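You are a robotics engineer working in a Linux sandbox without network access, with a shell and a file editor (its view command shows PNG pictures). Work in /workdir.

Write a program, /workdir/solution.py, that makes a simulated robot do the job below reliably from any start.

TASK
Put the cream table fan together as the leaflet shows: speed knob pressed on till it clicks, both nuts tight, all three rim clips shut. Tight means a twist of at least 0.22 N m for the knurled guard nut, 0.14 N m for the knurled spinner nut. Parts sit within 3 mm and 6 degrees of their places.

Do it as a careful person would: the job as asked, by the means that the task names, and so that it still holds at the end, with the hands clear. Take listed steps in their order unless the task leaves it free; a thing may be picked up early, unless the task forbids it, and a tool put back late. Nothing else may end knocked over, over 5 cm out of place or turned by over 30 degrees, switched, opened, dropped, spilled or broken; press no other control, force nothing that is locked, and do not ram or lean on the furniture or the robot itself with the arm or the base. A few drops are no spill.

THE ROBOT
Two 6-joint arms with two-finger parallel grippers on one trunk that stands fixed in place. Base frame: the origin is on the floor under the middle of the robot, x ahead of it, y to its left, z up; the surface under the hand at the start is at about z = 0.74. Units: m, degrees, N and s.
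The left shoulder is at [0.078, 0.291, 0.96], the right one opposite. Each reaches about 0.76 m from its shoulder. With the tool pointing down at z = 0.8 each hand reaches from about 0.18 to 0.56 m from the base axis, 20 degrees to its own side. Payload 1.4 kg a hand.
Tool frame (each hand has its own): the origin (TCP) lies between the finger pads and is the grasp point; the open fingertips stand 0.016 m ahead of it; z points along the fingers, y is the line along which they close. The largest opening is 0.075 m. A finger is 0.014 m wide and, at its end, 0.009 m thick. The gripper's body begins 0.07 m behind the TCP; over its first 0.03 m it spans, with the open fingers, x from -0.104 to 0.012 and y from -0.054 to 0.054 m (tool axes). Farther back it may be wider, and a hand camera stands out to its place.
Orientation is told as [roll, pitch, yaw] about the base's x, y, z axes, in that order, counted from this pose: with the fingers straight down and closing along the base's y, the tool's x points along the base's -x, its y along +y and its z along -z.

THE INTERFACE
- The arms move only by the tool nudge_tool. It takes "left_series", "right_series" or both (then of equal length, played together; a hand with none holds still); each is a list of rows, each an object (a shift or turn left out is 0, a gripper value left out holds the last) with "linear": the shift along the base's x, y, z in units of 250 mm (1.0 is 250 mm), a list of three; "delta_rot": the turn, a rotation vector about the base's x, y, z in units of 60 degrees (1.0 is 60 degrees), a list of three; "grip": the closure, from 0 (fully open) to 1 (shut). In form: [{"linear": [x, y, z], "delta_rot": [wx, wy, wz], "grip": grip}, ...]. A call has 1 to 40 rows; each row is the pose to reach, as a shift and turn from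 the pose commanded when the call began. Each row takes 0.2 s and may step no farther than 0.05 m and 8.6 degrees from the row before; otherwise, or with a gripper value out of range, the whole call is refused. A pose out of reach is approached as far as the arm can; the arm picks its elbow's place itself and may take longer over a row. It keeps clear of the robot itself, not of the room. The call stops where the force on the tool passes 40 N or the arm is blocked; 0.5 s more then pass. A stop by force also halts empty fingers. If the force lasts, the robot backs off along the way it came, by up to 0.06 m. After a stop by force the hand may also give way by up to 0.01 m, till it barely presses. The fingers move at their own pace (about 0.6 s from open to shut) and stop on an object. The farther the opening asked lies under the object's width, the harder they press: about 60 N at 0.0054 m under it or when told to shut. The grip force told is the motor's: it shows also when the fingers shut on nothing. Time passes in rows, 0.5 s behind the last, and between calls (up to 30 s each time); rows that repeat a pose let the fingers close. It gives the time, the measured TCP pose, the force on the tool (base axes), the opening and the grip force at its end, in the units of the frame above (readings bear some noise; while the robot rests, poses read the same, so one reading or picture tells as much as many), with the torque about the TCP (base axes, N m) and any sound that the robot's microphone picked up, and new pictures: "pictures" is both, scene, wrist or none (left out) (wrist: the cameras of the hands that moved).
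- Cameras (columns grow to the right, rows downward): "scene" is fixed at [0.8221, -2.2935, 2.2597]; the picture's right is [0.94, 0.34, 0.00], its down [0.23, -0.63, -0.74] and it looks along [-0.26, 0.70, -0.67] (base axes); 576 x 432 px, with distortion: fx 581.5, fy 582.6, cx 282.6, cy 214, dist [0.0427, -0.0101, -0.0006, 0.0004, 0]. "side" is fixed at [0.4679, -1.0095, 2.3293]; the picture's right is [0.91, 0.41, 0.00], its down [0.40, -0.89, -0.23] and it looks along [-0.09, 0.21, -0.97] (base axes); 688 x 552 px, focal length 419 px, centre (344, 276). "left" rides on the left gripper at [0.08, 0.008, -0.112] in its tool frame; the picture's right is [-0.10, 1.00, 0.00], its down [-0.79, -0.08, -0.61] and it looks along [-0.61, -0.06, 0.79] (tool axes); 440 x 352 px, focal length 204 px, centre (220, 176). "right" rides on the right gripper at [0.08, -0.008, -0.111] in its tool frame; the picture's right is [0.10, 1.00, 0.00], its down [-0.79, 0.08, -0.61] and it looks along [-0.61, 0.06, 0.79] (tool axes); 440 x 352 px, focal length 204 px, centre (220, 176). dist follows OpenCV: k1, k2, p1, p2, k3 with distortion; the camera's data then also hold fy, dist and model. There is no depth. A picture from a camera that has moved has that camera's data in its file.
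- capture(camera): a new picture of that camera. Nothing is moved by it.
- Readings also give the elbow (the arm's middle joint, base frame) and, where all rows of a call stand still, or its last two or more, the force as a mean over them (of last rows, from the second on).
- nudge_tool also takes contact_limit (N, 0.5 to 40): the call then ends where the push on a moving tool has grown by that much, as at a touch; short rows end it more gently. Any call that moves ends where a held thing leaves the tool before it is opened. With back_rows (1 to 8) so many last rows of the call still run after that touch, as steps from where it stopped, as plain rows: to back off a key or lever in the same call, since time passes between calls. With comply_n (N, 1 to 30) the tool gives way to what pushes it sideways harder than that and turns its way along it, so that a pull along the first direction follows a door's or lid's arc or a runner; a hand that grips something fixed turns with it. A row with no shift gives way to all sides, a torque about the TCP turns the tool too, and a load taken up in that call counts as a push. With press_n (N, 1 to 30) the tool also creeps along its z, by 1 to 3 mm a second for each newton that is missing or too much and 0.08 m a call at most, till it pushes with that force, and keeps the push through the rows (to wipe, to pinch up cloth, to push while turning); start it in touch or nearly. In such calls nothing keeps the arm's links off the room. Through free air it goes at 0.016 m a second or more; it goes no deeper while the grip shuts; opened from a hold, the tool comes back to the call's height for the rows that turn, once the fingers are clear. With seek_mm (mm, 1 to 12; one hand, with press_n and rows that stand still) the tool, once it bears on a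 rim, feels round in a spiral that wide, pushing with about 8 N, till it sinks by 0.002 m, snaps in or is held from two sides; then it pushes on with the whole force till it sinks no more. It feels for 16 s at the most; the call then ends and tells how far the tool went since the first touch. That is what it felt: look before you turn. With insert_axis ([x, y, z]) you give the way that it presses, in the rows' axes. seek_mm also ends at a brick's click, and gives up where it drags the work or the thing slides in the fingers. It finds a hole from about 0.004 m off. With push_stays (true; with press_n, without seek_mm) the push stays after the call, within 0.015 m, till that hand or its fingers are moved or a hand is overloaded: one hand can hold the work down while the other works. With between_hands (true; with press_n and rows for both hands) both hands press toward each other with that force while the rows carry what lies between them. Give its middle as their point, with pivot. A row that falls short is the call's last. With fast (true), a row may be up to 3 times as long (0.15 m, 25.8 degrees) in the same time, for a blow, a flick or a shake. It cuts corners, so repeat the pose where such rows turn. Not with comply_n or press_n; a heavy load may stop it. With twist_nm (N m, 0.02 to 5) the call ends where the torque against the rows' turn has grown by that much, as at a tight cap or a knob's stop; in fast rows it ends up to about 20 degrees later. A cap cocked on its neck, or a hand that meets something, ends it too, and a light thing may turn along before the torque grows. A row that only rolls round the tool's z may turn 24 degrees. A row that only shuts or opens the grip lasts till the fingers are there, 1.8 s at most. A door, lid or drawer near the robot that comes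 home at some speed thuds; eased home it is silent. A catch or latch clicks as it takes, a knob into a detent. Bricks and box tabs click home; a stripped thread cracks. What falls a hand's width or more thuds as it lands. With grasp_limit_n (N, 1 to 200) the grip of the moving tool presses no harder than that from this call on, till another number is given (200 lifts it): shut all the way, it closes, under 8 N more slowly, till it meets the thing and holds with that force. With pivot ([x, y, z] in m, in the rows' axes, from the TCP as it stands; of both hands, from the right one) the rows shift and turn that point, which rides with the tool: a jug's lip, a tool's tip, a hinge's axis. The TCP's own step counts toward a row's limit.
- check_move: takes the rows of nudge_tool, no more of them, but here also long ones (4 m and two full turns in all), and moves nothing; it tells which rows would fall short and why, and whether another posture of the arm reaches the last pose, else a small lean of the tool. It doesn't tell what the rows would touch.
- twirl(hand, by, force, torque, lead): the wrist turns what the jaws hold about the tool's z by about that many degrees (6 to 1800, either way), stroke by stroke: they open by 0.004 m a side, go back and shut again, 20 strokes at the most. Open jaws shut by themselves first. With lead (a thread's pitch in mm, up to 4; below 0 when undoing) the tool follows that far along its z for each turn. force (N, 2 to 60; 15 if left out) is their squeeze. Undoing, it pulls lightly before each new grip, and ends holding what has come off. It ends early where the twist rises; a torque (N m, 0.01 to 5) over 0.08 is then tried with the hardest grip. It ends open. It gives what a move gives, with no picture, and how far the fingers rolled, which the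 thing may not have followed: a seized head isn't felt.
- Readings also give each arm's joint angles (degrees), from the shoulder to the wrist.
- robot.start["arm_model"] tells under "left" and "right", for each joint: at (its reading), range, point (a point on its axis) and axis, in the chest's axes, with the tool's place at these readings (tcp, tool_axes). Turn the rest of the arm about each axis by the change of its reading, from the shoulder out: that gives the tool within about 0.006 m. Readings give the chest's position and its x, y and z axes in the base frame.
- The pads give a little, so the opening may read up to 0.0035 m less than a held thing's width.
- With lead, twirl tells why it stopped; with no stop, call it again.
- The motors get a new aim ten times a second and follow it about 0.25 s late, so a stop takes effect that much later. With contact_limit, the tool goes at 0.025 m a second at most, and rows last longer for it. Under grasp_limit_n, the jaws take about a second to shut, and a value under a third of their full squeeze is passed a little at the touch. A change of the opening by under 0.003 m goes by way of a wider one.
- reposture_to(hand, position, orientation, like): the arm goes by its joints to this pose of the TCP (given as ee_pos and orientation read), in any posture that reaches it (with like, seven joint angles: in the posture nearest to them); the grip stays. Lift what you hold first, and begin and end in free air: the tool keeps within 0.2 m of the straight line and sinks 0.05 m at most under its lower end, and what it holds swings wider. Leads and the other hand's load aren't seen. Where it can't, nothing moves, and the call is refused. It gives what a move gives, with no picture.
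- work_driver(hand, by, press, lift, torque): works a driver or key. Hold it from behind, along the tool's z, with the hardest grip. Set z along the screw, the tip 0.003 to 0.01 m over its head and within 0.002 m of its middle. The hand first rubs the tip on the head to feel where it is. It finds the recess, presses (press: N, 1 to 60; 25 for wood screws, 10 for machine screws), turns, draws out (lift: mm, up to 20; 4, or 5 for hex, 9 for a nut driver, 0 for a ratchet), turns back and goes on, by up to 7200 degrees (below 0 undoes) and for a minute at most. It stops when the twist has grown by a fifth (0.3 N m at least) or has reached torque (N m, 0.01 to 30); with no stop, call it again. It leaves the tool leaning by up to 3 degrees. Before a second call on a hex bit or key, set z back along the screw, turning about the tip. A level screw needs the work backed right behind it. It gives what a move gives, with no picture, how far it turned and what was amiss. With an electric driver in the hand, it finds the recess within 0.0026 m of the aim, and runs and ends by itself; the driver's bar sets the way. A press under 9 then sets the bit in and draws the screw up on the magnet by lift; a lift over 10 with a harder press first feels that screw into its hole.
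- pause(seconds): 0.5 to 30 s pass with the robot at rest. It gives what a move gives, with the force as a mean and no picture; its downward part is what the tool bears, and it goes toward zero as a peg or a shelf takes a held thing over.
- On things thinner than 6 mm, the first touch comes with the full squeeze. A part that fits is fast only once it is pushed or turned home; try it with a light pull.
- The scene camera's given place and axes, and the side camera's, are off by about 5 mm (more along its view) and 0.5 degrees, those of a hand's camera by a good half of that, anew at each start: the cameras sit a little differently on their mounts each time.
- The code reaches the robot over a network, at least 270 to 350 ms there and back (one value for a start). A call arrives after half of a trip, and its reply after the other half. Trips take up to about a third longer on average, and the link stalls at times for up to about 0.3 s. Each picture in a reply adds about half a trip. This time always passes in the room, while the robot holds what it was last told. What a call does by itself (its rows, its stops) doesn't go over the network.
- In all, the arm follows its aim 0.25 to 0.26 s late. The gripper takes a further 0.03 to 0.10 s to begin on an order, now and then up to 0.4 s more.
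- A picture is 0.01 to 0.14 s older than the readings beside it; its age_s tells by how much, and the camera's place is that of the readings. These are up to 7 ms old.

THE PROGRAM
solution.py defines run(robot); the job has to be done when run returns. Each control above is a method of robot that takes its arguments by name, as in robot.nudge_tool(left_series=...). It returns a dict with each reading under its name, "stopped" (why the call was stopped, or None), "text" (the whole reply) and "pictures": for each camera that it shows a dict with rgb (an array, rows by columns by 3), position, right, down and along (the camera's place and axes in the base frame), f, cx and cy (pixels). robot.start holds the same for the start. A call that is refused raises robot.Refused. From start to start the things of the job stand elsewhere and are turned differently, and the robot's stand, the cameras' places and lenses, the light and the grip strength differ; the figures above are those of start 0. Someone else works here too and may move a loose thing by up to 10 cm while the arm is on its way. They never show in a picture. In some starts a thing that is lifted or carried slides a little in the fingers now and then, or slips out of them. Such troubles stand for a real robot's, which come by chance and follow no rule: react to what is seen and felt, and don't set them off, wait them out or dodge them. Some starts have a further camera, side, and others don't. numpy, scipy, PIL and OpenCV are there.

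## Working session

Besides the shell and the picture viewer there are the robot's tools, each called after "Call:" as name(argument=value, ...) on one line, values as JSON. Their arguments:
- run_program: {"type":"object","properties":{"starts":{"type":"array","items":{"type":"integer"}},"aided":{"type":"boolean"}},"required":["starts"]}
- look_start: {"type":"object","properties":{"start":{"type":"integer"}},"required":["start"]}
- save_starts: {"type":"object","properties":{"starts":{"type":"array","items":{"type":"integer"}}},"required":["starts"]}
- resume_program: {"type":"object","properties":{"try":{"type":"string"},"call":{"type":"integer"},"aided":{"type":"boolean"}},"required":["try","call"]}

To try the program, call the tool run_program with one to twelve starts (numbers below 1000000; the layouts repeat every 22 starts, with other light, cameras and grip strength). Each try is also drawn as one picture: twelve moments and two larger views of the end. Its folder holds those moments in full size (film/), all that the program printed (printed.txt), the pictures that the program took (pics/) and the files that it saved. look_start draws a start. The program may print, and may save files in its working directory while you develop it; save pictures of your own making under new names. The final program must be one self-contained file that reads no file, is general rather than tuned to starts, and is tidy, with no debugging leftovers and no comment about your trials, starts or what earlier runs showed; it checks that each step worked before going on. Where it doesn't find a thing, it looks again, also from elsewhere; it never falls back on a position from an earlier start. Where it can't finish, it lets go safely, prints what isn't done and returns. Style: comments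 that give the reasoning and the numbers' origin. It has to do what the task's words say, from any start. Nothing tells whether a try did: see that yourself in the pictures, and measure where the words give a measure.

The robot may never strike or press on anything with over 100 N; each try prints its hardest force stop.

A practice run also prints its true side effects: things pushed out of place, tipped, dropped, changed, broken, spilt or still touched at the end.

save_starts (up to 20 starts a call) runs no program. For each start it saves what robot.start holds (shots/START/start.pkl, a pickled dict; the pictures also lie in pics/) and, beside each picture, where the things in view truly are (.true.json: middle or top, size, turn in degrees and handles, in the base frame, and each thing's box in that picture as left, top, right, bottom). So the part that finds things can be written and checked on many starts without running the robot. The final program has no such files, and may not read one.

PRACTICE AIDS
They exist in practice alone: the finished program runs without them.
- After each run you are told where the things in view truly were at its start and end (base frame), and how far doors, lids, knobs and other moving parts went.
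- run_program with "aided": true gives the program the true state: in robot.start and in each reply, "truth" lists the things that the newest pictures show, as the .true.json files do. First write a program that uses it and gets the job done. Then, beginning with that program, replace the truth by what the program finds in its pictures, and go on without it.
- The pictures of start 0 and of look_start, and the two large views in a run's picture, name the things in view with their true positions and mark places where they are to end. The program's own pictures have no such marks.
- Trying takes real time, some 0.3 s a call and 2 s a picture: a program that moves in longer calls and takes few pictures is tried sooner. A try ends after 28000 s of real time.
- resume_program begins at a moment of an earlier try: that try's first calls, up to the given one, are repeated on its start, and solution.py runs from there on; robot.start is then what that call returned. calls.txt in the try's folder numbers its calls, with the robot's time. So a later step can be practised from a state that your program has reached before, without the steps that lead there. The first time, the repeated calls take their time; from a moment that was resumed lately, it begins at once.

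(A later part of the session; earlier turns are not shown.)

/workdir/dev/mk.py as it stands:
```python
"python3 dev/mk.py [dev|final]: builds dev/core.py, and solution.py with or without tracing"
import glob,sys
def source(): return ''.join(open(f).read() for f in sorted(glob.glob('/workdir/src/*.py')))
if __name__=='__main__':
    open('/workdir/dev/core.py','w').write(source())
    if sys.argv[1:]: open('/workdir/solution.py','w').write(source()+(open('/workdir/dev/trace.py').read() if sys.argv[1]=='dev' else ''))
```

```bash
cd /workdir; cat src/g_find.py
```

```text
# ---------------------------------------------------------------- keeping track of the things

# The right hand's poses for a look round (the left one's are mirrored): bearing and distance from the
# shoulder, height, and the tool's azimuth from that bearing, its lean and its roll. They clear the
# finished fan, and swing every joint widely, which is what tells the joints' errors apart.
SURVEY = [(25, 0.24, 1.01, 0, 3, 0), (40, 0.27, 1.02, 0, 6, 70), (12, 0.27, 1.02, 0, 6, -70), (8, 0.35, 1.02, 0, 15, 0),
          (8, 0.42, 1.03, 10, 28, 55), (28, 0.46, 1.03, -10, 30, -50), (35, 0.39, 1.03, 0, 20, 0),
          (38, 0.36, 1.03, 40, 25, 0), (25, 0.37, 1.03, -45, 25, 0), (25, 0.27, 1.03, 0, 35, 0),
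          (22, 0.48, 1.04, 0, 40, 0), (18, 0.33, 1.03, 30, 22, -80), (25, 0.31, 1.03, -30, 22, 80),
          (12, 0.35, 1.03, -50, 18, 0), (0, 0.33, 1.03, -28, 16, 0), (5, 0.27, 1.02, -35, 18, 0), (-10, 0.27, 1.02, 0, 14, 0)]
# Support of a fit. In plain sight a shape gets 0.7 and more on its thing; the likest of all other things on the bench
# gets up to 0.45, and a place that the thing has left under 0.3.
PLAIN, SURE, THERE = 0.7, 0.57, 0.4
NEAR, WIDE, FAR = (4, 3, 2, 1.5), (7, 5, 4, 3, 2, 1.5), (10, 8, 6, 4, 3, 2, 1.5)    # reaches of a fit
UPSIDE_DOWN = np.diag([1.0, -1.0, -1.0])


def steep(sight):
    return -2 * sight[:, 2]


class Finder(Cell):
    """Finds the things, and finds them again."""

    def __init__(self, robot):
        super().__init__(robot)
        rear = self.rear.shape
        self.head = Shape(marks=[m + FACE * UP for m in rear.marks] + [lathe((0.0036, 0.172), (0.0036, SHAFT_TOP))],
                          rings=[(ring + FACE * UP, kind) for ring, kind in rear.rings])

    def covers(self, *but):
        return [solid for t in self.things if t.pose is not None and t not in but for solid in t.covers()]

    def survey(self, swerve=0.0):
        """Pictures of the bench from both hands; the swerve (degrees) varies their places."""
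        views = []
        for arm in self.arms:
            self.park(self.other(arm))
            for way, distance, height, azimuth, lean, roll in SURVEY:
                way = -arm.side * (way + swerve)
                p = np.r_[(arm.shoulder + distance * heading(way))[:2], height]
                if self.go(arm, (p, tool(way - arm.side * azimuth, lean, -arm.side * roll))):
                    views.append(self.look(arm))
        self.park(self.right)
        return views

    def take_stock(self):
        """Calibrate the arms and find the fan and its parts, looking round again while any is missing."""
        views = []
        for swerve in (0.0, -10.0, 10.0):
            latest = self.survey(swerve)
            views = views[-len(latest):] + latest
            try:
                points = calibrate(self.arms, views, 1)
            except Trouble:
                continue
            # The floor's many spots tell what is level, and the things' feet how high the bench is.
            floor = fit_plane(points[points[:, 2] < 0.2], np.geomspace(0.1, 0.01, 8))
            shift, R = level(self.arms, views, floor, None)
            points = points @ R.T + shift
            for thing in self.things:
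                thing.pose = None
            if all([self.locate(thing, latest, 0.008, 0.7) for thing in self.things]):
                break
        missing = [thing.name for thing in self.things if thing.pose is None]
        if missing:
            raise Trouble("not found: " + ", ".join(missing))
        shift, R = level(self.arms, views, fit_plane(np.array([t.p for t in self.things]), [0.003, 0.002], 0.02), TABLE)
        points = points @ R.T + shift
        for thing in self.things:
            thing.pose = np.r_[(R @ thing.p + shift)[:2], TABLE], spin(thing.yaw)
            self.refit(thing, latest, [0.002, 0.002, 0, 0, 0, 2], NEAR[2:])
        self.add_to_area([circle(t.radius, 0, t.p[:2]) for t in self.things] + [self.fan.at(circle(0.03, 0, STEM[:2]))])
        self.map_clutter(latest, points)

    def map_clutter(self, views, spots):
        """Find what else stands about, from the views and from the spots that the calibration has found."""
        def foreign(points):    # the parts have the bench between them to themselves
            apart = np.min([thing.distance(points) for thing in self.things], 0) > 0.015
            return points[apart & ~inside(self.area, points[:, :2], 0.0)]

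        guards = [guard.at(guard.outline) for guard in (self.rear, self.front)]
        top = relief(foreign(find_surfaces(views, self.covers() + guards)))
        top *= without_specks(top > 0, 300)     # a straight edge matches at any height, which leaves small islands
        spots = foreign(spots[(spots[:, 2] > TABLE + 0.012) & (spots[:, 2] < 1.2) & (spots[:, 0] > 0.17)])
        if len(spots) > 3:
            top = np.maximum(top, relief(spots[cKDTree(spots).query(spots, 3)[0][:, 2] < 0.03]))
        self.clutter = relief_distance(top)

    def add_to_area(self, outlines):
        corners = np.concatenate([self.area] + [outline[:, :2] for outline in outlines])
        self.area = corners[hull_of(corners)]

    def place(self, thing, pose):
        """Note where a thing is, and so where all is that rides with it."""
        thing.pose, thing.strayed, thing.dropped = pose, False, False
        if thing.holder:
            thing.in_hand = relative(thing.holder.pose(), pose)
        if thing.on_fan:
            thing.on_fan = relative(self.fan.pose, pose)
        for part in self.things:
            if thing is self.fan and part.on_fan:
                part.pose = compose(pose, part.on_fan)

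    def match(self, thing, views, guess, doubt, reaches, axes=np.eye(3), pivot=None):
        """Fit a thing's shape, without noting the result."""
        doubt = np.array(doubt, float)
        if not thing.period:    # turning about its own axis changes nothing that is seen
            doubt[3:] *= np.abs(guess[1][:, 2] @ axes) < 0.8
        return fit(thing.shape, views, guess, doubt, reaches, self.covers(thing), axes, pivot)

    def track_clips(self, views, doubt):
        """Correct the front guard's turn, which only its clips show, by up to so many degrees."""
        turned = tabs_turn(views, self.front.pose, np.arange(-doubt, doubt + 0.1), self.blue_covers())
        self.place(self.front, (self.front.p, self.front.pose[1] @ spin(turned or 0.0)))

    def blue_covers(self):
        """What is blue behind the front guard's clips, and must not be taken for them."""
        parts = [part for part in (self.propeller, self.knob) if part.pose is not None and not part.on_fan]
        return [part.at(lathe((part.radius, 0), (part.radius, part.height))) for part in parts]

    def refit(self, thing, views, doubt, reaches=NEAR):
        """Correct a thing's pose from pictures; returns whether they show it there."""
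        found = self.match(thing, views, thing.pose, doubt, reaches)
        if found.support > THERE:
            self.place(thing, found.pose)
        return found.support > THERE

    def locate(self, thing, views, rise=0.001, tilt=0.0, near=None):
        """Seek a thing on the bench by its colour, and test the likeliest places by its outline.

        rise, tilt: doubt about the bench's height and slope; near: a point from which it cannot be far."""
        others = [t for t in self.things if t is not thing and t.pose is not None and not (t.strayed or t.on_fan)]

        def allowed(feet):
            free = np.min([np.ones(len(feet))] + [t.distance(feet + 0.008 * UP) for t in others], 0) > 0.6 * thing.radius
            return free if near is None else free & (norm((feet - near)[:, :2]) < 0.2)

        best = Fit(None, SURE)
        for _, guess in thing.sign.search(views, thing.yaws, allowed, self.covers(thing))[:25]:
            doubt = [0.006, 0.006, rise, tilt, tilt, 5 * (len(thing.yaws) > 1)]
            found = fit(thing.shape, views, guess, doubt, WIDE, self.covers(thing))
            best = max(best, found, key=lambda f: f.support)
            if best.support > PLAIN:
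                break
        return self.accept(thing, views, best.pose)

    def locate_dropped(self, part, views, near=None):
        """Seek a part that may rest in any attitude, on the bench or on another thing."""
        def allowed(feet):
            gap = np.min([t.distance(feet + part.height / 2 * UP) for t in self.things if t is not part], 0)
            borne = (gap > 0.003) & ((feet[:, 2] < TABLE + 0.02) | (gap < part.radius + 0.01))
            return borne if near is None else borne & (norm((feet - near)[:, :2]) < 0.25)

        hits = [hit for floor in TABLE + np.arange(0, 0.2, 0.012)
                for hit in part.sign.search(views, part.yaws, allowed, (), floor)]
        guesses = [(part.at(part.height / 2 * UP) - part.height / 2 * UP, spin(part.yaw))]
        for _, guess in sorted(hits, key=lambda hit: -hit[0]):
            if len(guesses) < 9 and min(norm(guess[0] - other[0]) for other in guesses) > 0.02:
                guesses.append(guess)
        # A small part may lie on its side or stand on its head, and a large one may lean.
        # Either has turned about the patch that was found.
        tilt, patch = (90.0, part.height / 2 * UP) if part.small else (20.0, part.sign.height * UP)
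        swings = [np.eye(3)] + [UPSIDE_DOWN] * part.small + list(about(heading(np.arange(0, 360, 30.0)), tilt))
        best = Fit(None, SURE)
        for p, R in guesses:
            nearest = sorted(views, key=lambda view: norm(view.p - p) / max(unit(p - view.p) @ view.R[:, 2], 0.01) ** 2)[:6]
            for k, swing in enumerate(swings):
                start = p + patch - swing @ patch, swing @ R
                if p[2] < TABLE + 0.02 and (part.small or k == 0):
                    found = self.match(part, nearest, part.on_bench(start), [0.008, 0.008, 0.001, 0, 0, 12], FAR, pivot=p + patch)
                else:       # with more freedom, a wrong pose gets more support
                    found = self.match(part, nearest, start, [0.008] * 3 + [12] * 3, FAR, pivot=p + patch)
                    found.support -= 0.05
                best = max(best, found, key=lambda f: f.support)
            if best.support > PLAIN:
                break
        pose = best.pose
        # The guard nut is the same on both sides.
        if pose and part.small and (pose[1][2, 2] < 0 if part is self.nut else wrong_way_up(views, pose, part.height)):
            pose = compose(pose, (part.height * UP, UPSIDE_DOWN))
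        return self.accept(part, views, pose)

    def accept(self, thing, views, pose):
        """Note a pose that an outline has given, if any, with the turn that it leaves open; returns whether it could."""
        turned = 0.0
        if pose and thing.turn_in:
            turned = thing.turn_in(views, pose, np.arange(-8.0, thing.period + 8), self.covers(thing))
        if not pose or turned is None:
            return False
        self.place(thing, (pose[0], pose[1] @ spin(turned)))
        return True

    def views_round(self, thing):
        """Pictures of a thing's place from four sides."""
        views = []
        for arm in self.arms:
            self.park(self.other(arm))
            for side in (1, -1):
                across = side * heading(self.facing(arm, thing.p) + 90)
                if self.watch(arm, thing.p, lambda sight: steep(sight) + sight @ across, (0.25, 0.31), [thing]):
                    views.append(self.look(arm))
        self.park(self.right)
        return views

    def find_again(self, thing):
        """Look for a thing round its last place, and failing that all over the bench."""
        last, dropped, views = thing.p, thing.dropped, self.views_round(thing)
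        locate = self.locate_dropped if dropped else self.locate
        if not (views and locate(thing, views, near=last)) and not locate(thing, views + self.survey()):
            thing.dropped = thing is not self.fan       # it may have been knocked over
            raise Trouble(f"the {thing.name} is not to be seen")
        if dropped and norm(thing.p - last) > 0.04:     # it takes a plain sight to tell how it lies
            locate(thing, self.views_round(thing) or views, near=thing.p)
        self.add_to_area([circle(0.012, 0, thing.p[:2])])

    def confirm(self, thing, views, doubt=0.004):
        """Make sure from close by that a loose thing is still where it was, and correct its pose."""
        if not self.refit(thing, views, [doubt, doubt, 0.001, 0, 0, 3], FAR[1:]):
            thing.strayed = True
            raise Trouble(f"the {thing.name} is not where it was")
        if thing is self.front:
            self.track_clips(views, 10)

    def track_fan(self, views):
        """Correct the fan's pose: pushes shift it by millimetres. The rear guard, once on, shows best where it is.

        The two arms disagree by a millimetre or two. The first view has the say, and the others are matched up
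        to it, so that they tell truly where a part is beside the fan."""
        guess = np.r_[self.fan.p[:2], TABLE], self.fan.pose[1]
        shape = self.head if self.rear.on_fan else self.fan.shape
        covers = self.covers(self.fan, self.rear)
        found = fit(shape, views, guess, [0.002, 0.002, 0.001, 0, 0, 1], NEAR, covers)
        if found.support < PLAIN:
            wide = fit(shape, views, guess, [0.006, 0.006, 0.001, 0, 0, 3], FAR, covers)
            found = wide if wide.support > found.support + 0.05 else found
        if len(views) > 1:
            found = fit(shape, views[:1], found.pose, [0.001, 0.001, 0.0005, 0, 0, 0.4], NEAR[1:], covers)
            for view in views[1:]:
                view.match_up(fit(shape, [view], found.pose, [0.0015] * 3 + [0.3] * 3, NEAR[1:], covers).pose, found.pose)
            found.support = fit(shape, views, found.pose, np.zeros(6), NEAR[-1:], covers).support
        # The wires of a guard in front hide much, and are not modelled: less support has to do.
        if found.support < THERE - 0.08:
            self.fan.strayed = True
            raise Trouble("the fan is not where it was")
        self.place(self.fan, found.pose)

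    def track_load(self, arm, views):
        """Correct the pose of what a hand holds. It can slide between the pads, and turn about their axis."""
        part = self.held(arm)
        pads, axes = arm.pose()
        doubt = np.array([0.002, 0.0007, 0.002, 1, 2, 1] if part is not self.rear else [0.002, 0.001, 0.002, 2, 2, 2])
        if not part.period:     # turning about its own axis would change nothing that is seen
            axes = np.c_[np.cross(axes[:, 1], part.pose[1][:, 2]), axes[:, 1], part.pose[1][:, 2]]
        # Each fit begins where the part was gripped, or where it was last seen to have slid.
        # A camera tells distance badly, and errors would add up.
        gripped = compose(arm.pose(), part.as_gripped)
        found = self.match(part, views, gripped, doubt, NEAR, axes, pads)
        if part.as_slid:
            again = self.match(part, views, compose(arm.pose(), part.as_slid), doubt, NEAR, axes, pads)
            found, part.as_slid = (again, part.as_slid) if again.support > found.support + 0.03 else (found, None)

        def credit(fitted):     # far slides are rare, and edges behind the part may pass for them
            moved = norm(relative(fitted.pose, arm.pose())[0] - relative(gripped, arm.pose())[0])
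            return fitted.support - 8 * max(moved - 0.004, 0)

        slid = found
        for slide in 3.5 * doubt * np.r_[np.zeros((1, 6)), np.eye(6), -np.eye(6)]:
            if credit(slid) < PLAIN:
                swing = turn(axes @ np.radians(slide[3:]))
                start = compose((pads + axes @ slide[:3], swing), (found.pose[0] - pads, found.pose[1]))
                slid = max(slid, self.match(part, views, start, 3 * doubt, FAR, axes, pads), key=credit)
        if credit(slid) > credit(found) + 0.07:
            found, part.as_slid = slid, relative(arm.pose(), slid.pose)
        if found.support < THERE + 0.05:
            raise Trouble(f"the {part.name} has shifted in the fingers")
        self.place(part, found.pose)
```

```bash
cd /workdir; for s in 190 192 193 197; do echo "=== $s"; grep "XX\|!!\|TRUTH\|FOUND\|DROP\|leant" runs/041_start$s/trace.txt | cut -c1-220 | head -24; done
```

```text
=== 190
  83   187       DROP speed knob row 6 of 19
  84   190       !! left None | heard: thud F [-0.5, 2.1, -1.6] T [-0.01, -0.01, -0.03]
  84   190       DROPPED at [492.2 -93.5 972.5] thud
  85   191       XX go the speed knob has slipped out of the fingers
  85   191     XX bring the speed knob has slipped out of the fingers
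  85   191   XX put_on the speed knob has slipped out of the fingers
  85   191 XX fit_knob the speed knob has slipped out of the fingers
  86   191 TRUTH speed knob fresh [0.543, -0.044, 0.749] z [0.74, 0.758] yaw 60.0 tilt 0 from fan [56.9 83.8  9. ]
 111   268 FOUND speed knob [546.9 -47.7 748.5] tilt 0 from fan [55.5 84.8  8.5]
 112   268 TRUTH speed knob fresh [0.543, -0.044, 0.749] z [0.74, 0.758] yaw 60.0 tilt 0 from fan [56.9 83.8  9. ]
 112   268     XX fetch no hand can carry the speed knob to the fan
 112   268   XX put_on no hand can carry the speed knob to the fan
 112   268 XX fit_knob no hand can carry the speed knob to the fan
 113   268     XX fetch no hand can carry the speed knob to the fan
 113   268   XX put_on no hand can carry the speed knob to the fan
 113   268 XX fit_knob no hand can carry the speed knob to the fan
 114   268     XX fetch no hand can carry the speed knob to the fan
 114   268   XX put_on no hand can carry the speed knob to the fan
 114   268 XX fit_knob no hand can carry the speed knob to the fan
 115   268     XX fetch no hand can carry the speed knob to the fan
 115   268   XX put_on no hand can carry the speed knob to the fan
 115   268 XX fit_knob no hand can carry the speed knob to the fan
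 116   268     XX fetch no hand can carry the speed knob to the fan
 116   268   XX put_on no hand can carry the speed knob to the fan
=== 192
  87   190       DROP speed knob row 9 of 23
  88   193       !! right None | heard: thud F [0.6, 2.4, 0.5] T [-0.03, -0.01, -0.02]
  88   193       DROPPED at [300.4 149.  970.6] thud
  89   195       XX go the speed knob has slipped out of the fingers
  89   195     XX bring the speed knob has slipped out of the fingers
  89   195   XX put_on the speed knob has slipped out of the fingers
  89   195 XX fit_knob the speed knob has slipped out of the fingers
  90   195 TRUTH speed knob fresh [0.338, 0.313, 0.753] z [0.737, 0.769] yaw -165.0 tilt 91 from fan [-333.1  176.2   13. ]
 125   278 FOUND speed knob [333.1 319.8 753.9] tilt 90 from fan [-335.   173.7   13.9]
 126   278 TRUTH speed knob fresh [0.338, 0.313, 0.753] z [0.737, 0.769] yaw -165.0 tilt 91 from fan [-333.1  176.2   13. ]
 126   278 XX turn_up no hand can turn the speed knob upright
 127   278 XX turn_up no hand can turn the speed knob upright
 128   278 XX turn_up no hand can turn the speed knob upright
 129   278 XX turn_up no hand can turn the speed knob upright
 130   278 XX turn_up no hand can turn the speed knob upright
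 131   278 XX turn_up no hand can turn the speed knob upright
=== 193
  85   186       DROP speed knob row 20 of 25
  86   192       !! right None | heard: thud F [0.0, 0.7, -1.2] T [0.0, -0.01, -0.04]
  86   192       DROPPED at [ 480.6 -216.9  812.7] thud
  87   193       XX go the speed knob has slipped out of the fingers
  87   193     XX bring the speed knob has slipped out of the fingers
  87   193   XX put_on the speed knob has slipped out of the fingers
  87   193 XX fit_knob the speed knob has slipped out of the fingers
  88   193 TRUTH speed knob fresh [0.569, -0.245, 0.749] z [0.74, 0.758] yaw -164.0 tilt 0 from fan [ 90.6 -51.6   9. ]
 122   278 FOUND speed knob [ 562.3 -241.5  747.3] tilt 0 from fan [ 90.5 -51.7   7.3]
 123   278 TRUTH speed knob fresh [0.569, -0.245, 0.749] z [0.74, 0.758] yaw -164.0 tilt 0 from fan [ 90.6 -51.6   9. ]
 123   278     XX fetch no hand can carry the speed knob to the fan
 123   278   XX put_on no hand can carry the speed knob to the fan
 123   278 XX fit_knob no hand can carry the speed knob to the fan
 124   278     XX fetch no hand can carry the speed knob to the fan
 124   278   XX put_on no hand can carry the speed knob to the fan
 124   278 XX fit_knob no hand can carry the speed knob to the fan
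 125   278     XX fetch no hand can carry the speed knob to the fan
 125   278   XX put_on no hand can carry the speed knob to the fan
 125   278 XX fit_knob no hand can carry the speed knob to the fan
 126   278     XX fetch no hand can carry the speed knob to the fan
 126   278   XX put_on no hand can carry the speed knob to the fan
 126   278 XX fit_knob no hand can carry the speed knob to the fan
 127   278     XX fetch no hand can carry the speed knob to the fan
 127   278   XX put_on no hand can carry the speed knob to the fan
=== 197
  83   186       DROP speed knob row 8 of 28
  84   190       DROPPED at [455.6 157.3 801.3] None
  85   191       XX go the speed knob has slipped out of the fingers
  85   191     XX bring the speed knob has slipped out of the fingers
  85   191   XX put_on the speed knob has slipped out of the fingers
  85   191 XX fit_knob the speed knob has slipped out of the fingers
  86   191 TRUTH speed knob fresh [0.416, 0.164, 0.749] z [0.74, 0.758] yaw -128.0 tilt 180 from fan [ 198.  -115.4    9. ]
 117   284 FOUND speed knob [379.6 150.7 770.4] tilt 173 from fan [ 213.6 -100.8   30.4]
 118   284 TRUTH speed knob fresh [0.416, 0.164, 0.749] z [0.74, 0.758] yaw -128.0 tilt 180 from fan [ 198.  -115.4    9. ]
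 122   298   XX confirm the speed knob is not where it was
 122   298 XX turn_up the speed knob is not where it was
 123   298 TRUTH speed knob fresh [0.416, 0.164, 0.749] z [0.74, 0.758] yaw -128.0 tilt 180 from fan [ 198.  -115.4    9. ]
 207   473 FOUND speed knob [400.2 150.3 751. ] tilt 0 from fan [ 198.8 -115.2   11. ]
 208   473 TRUTH speed knob fresh [0.416, 0.164, 0.749] z [0.74, 0.758] yaw -128.0 tilt 180 from fan [ 198.  -115.4    9. ]
 289   678   XX put_on the speed knob does not go on
 289   678 XX fit_knob the speed knob does not go on
 290   678 TRUTH speed knob fresh [0.552, 0.022, 0.786] z [0.777, 0.795] yaw -114.0 tilt 179 from fan [   1.9 -100.9   46. ]
 302   713           XX confirm the speed knob is not where it was
 302   713         XX pick the speed knob is not where it was
 302   713       XX relay the speed knob is not where it was
 302   713     XX fetch the speed knob is not where it was
 302   713   XX put_on the speed knob is not where it was
 302   713 XX fit_knob the speed knob is not where it was
 303   713 TRUTH speed knob fresh [0.523, 0.062, 0.749] z [0.74, 0.758] yaw 157.0 tilt 0 from fan [  50.3 -111.2    9. ]
```

```bash
cd /workdir; cp -r src dev/old/src_041; python3 dev/mk.py dev; python3 -c "import ast;ast.parse(open('solution.py').read())"; grep -c "DROP" solution.py
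```

```text
0
```

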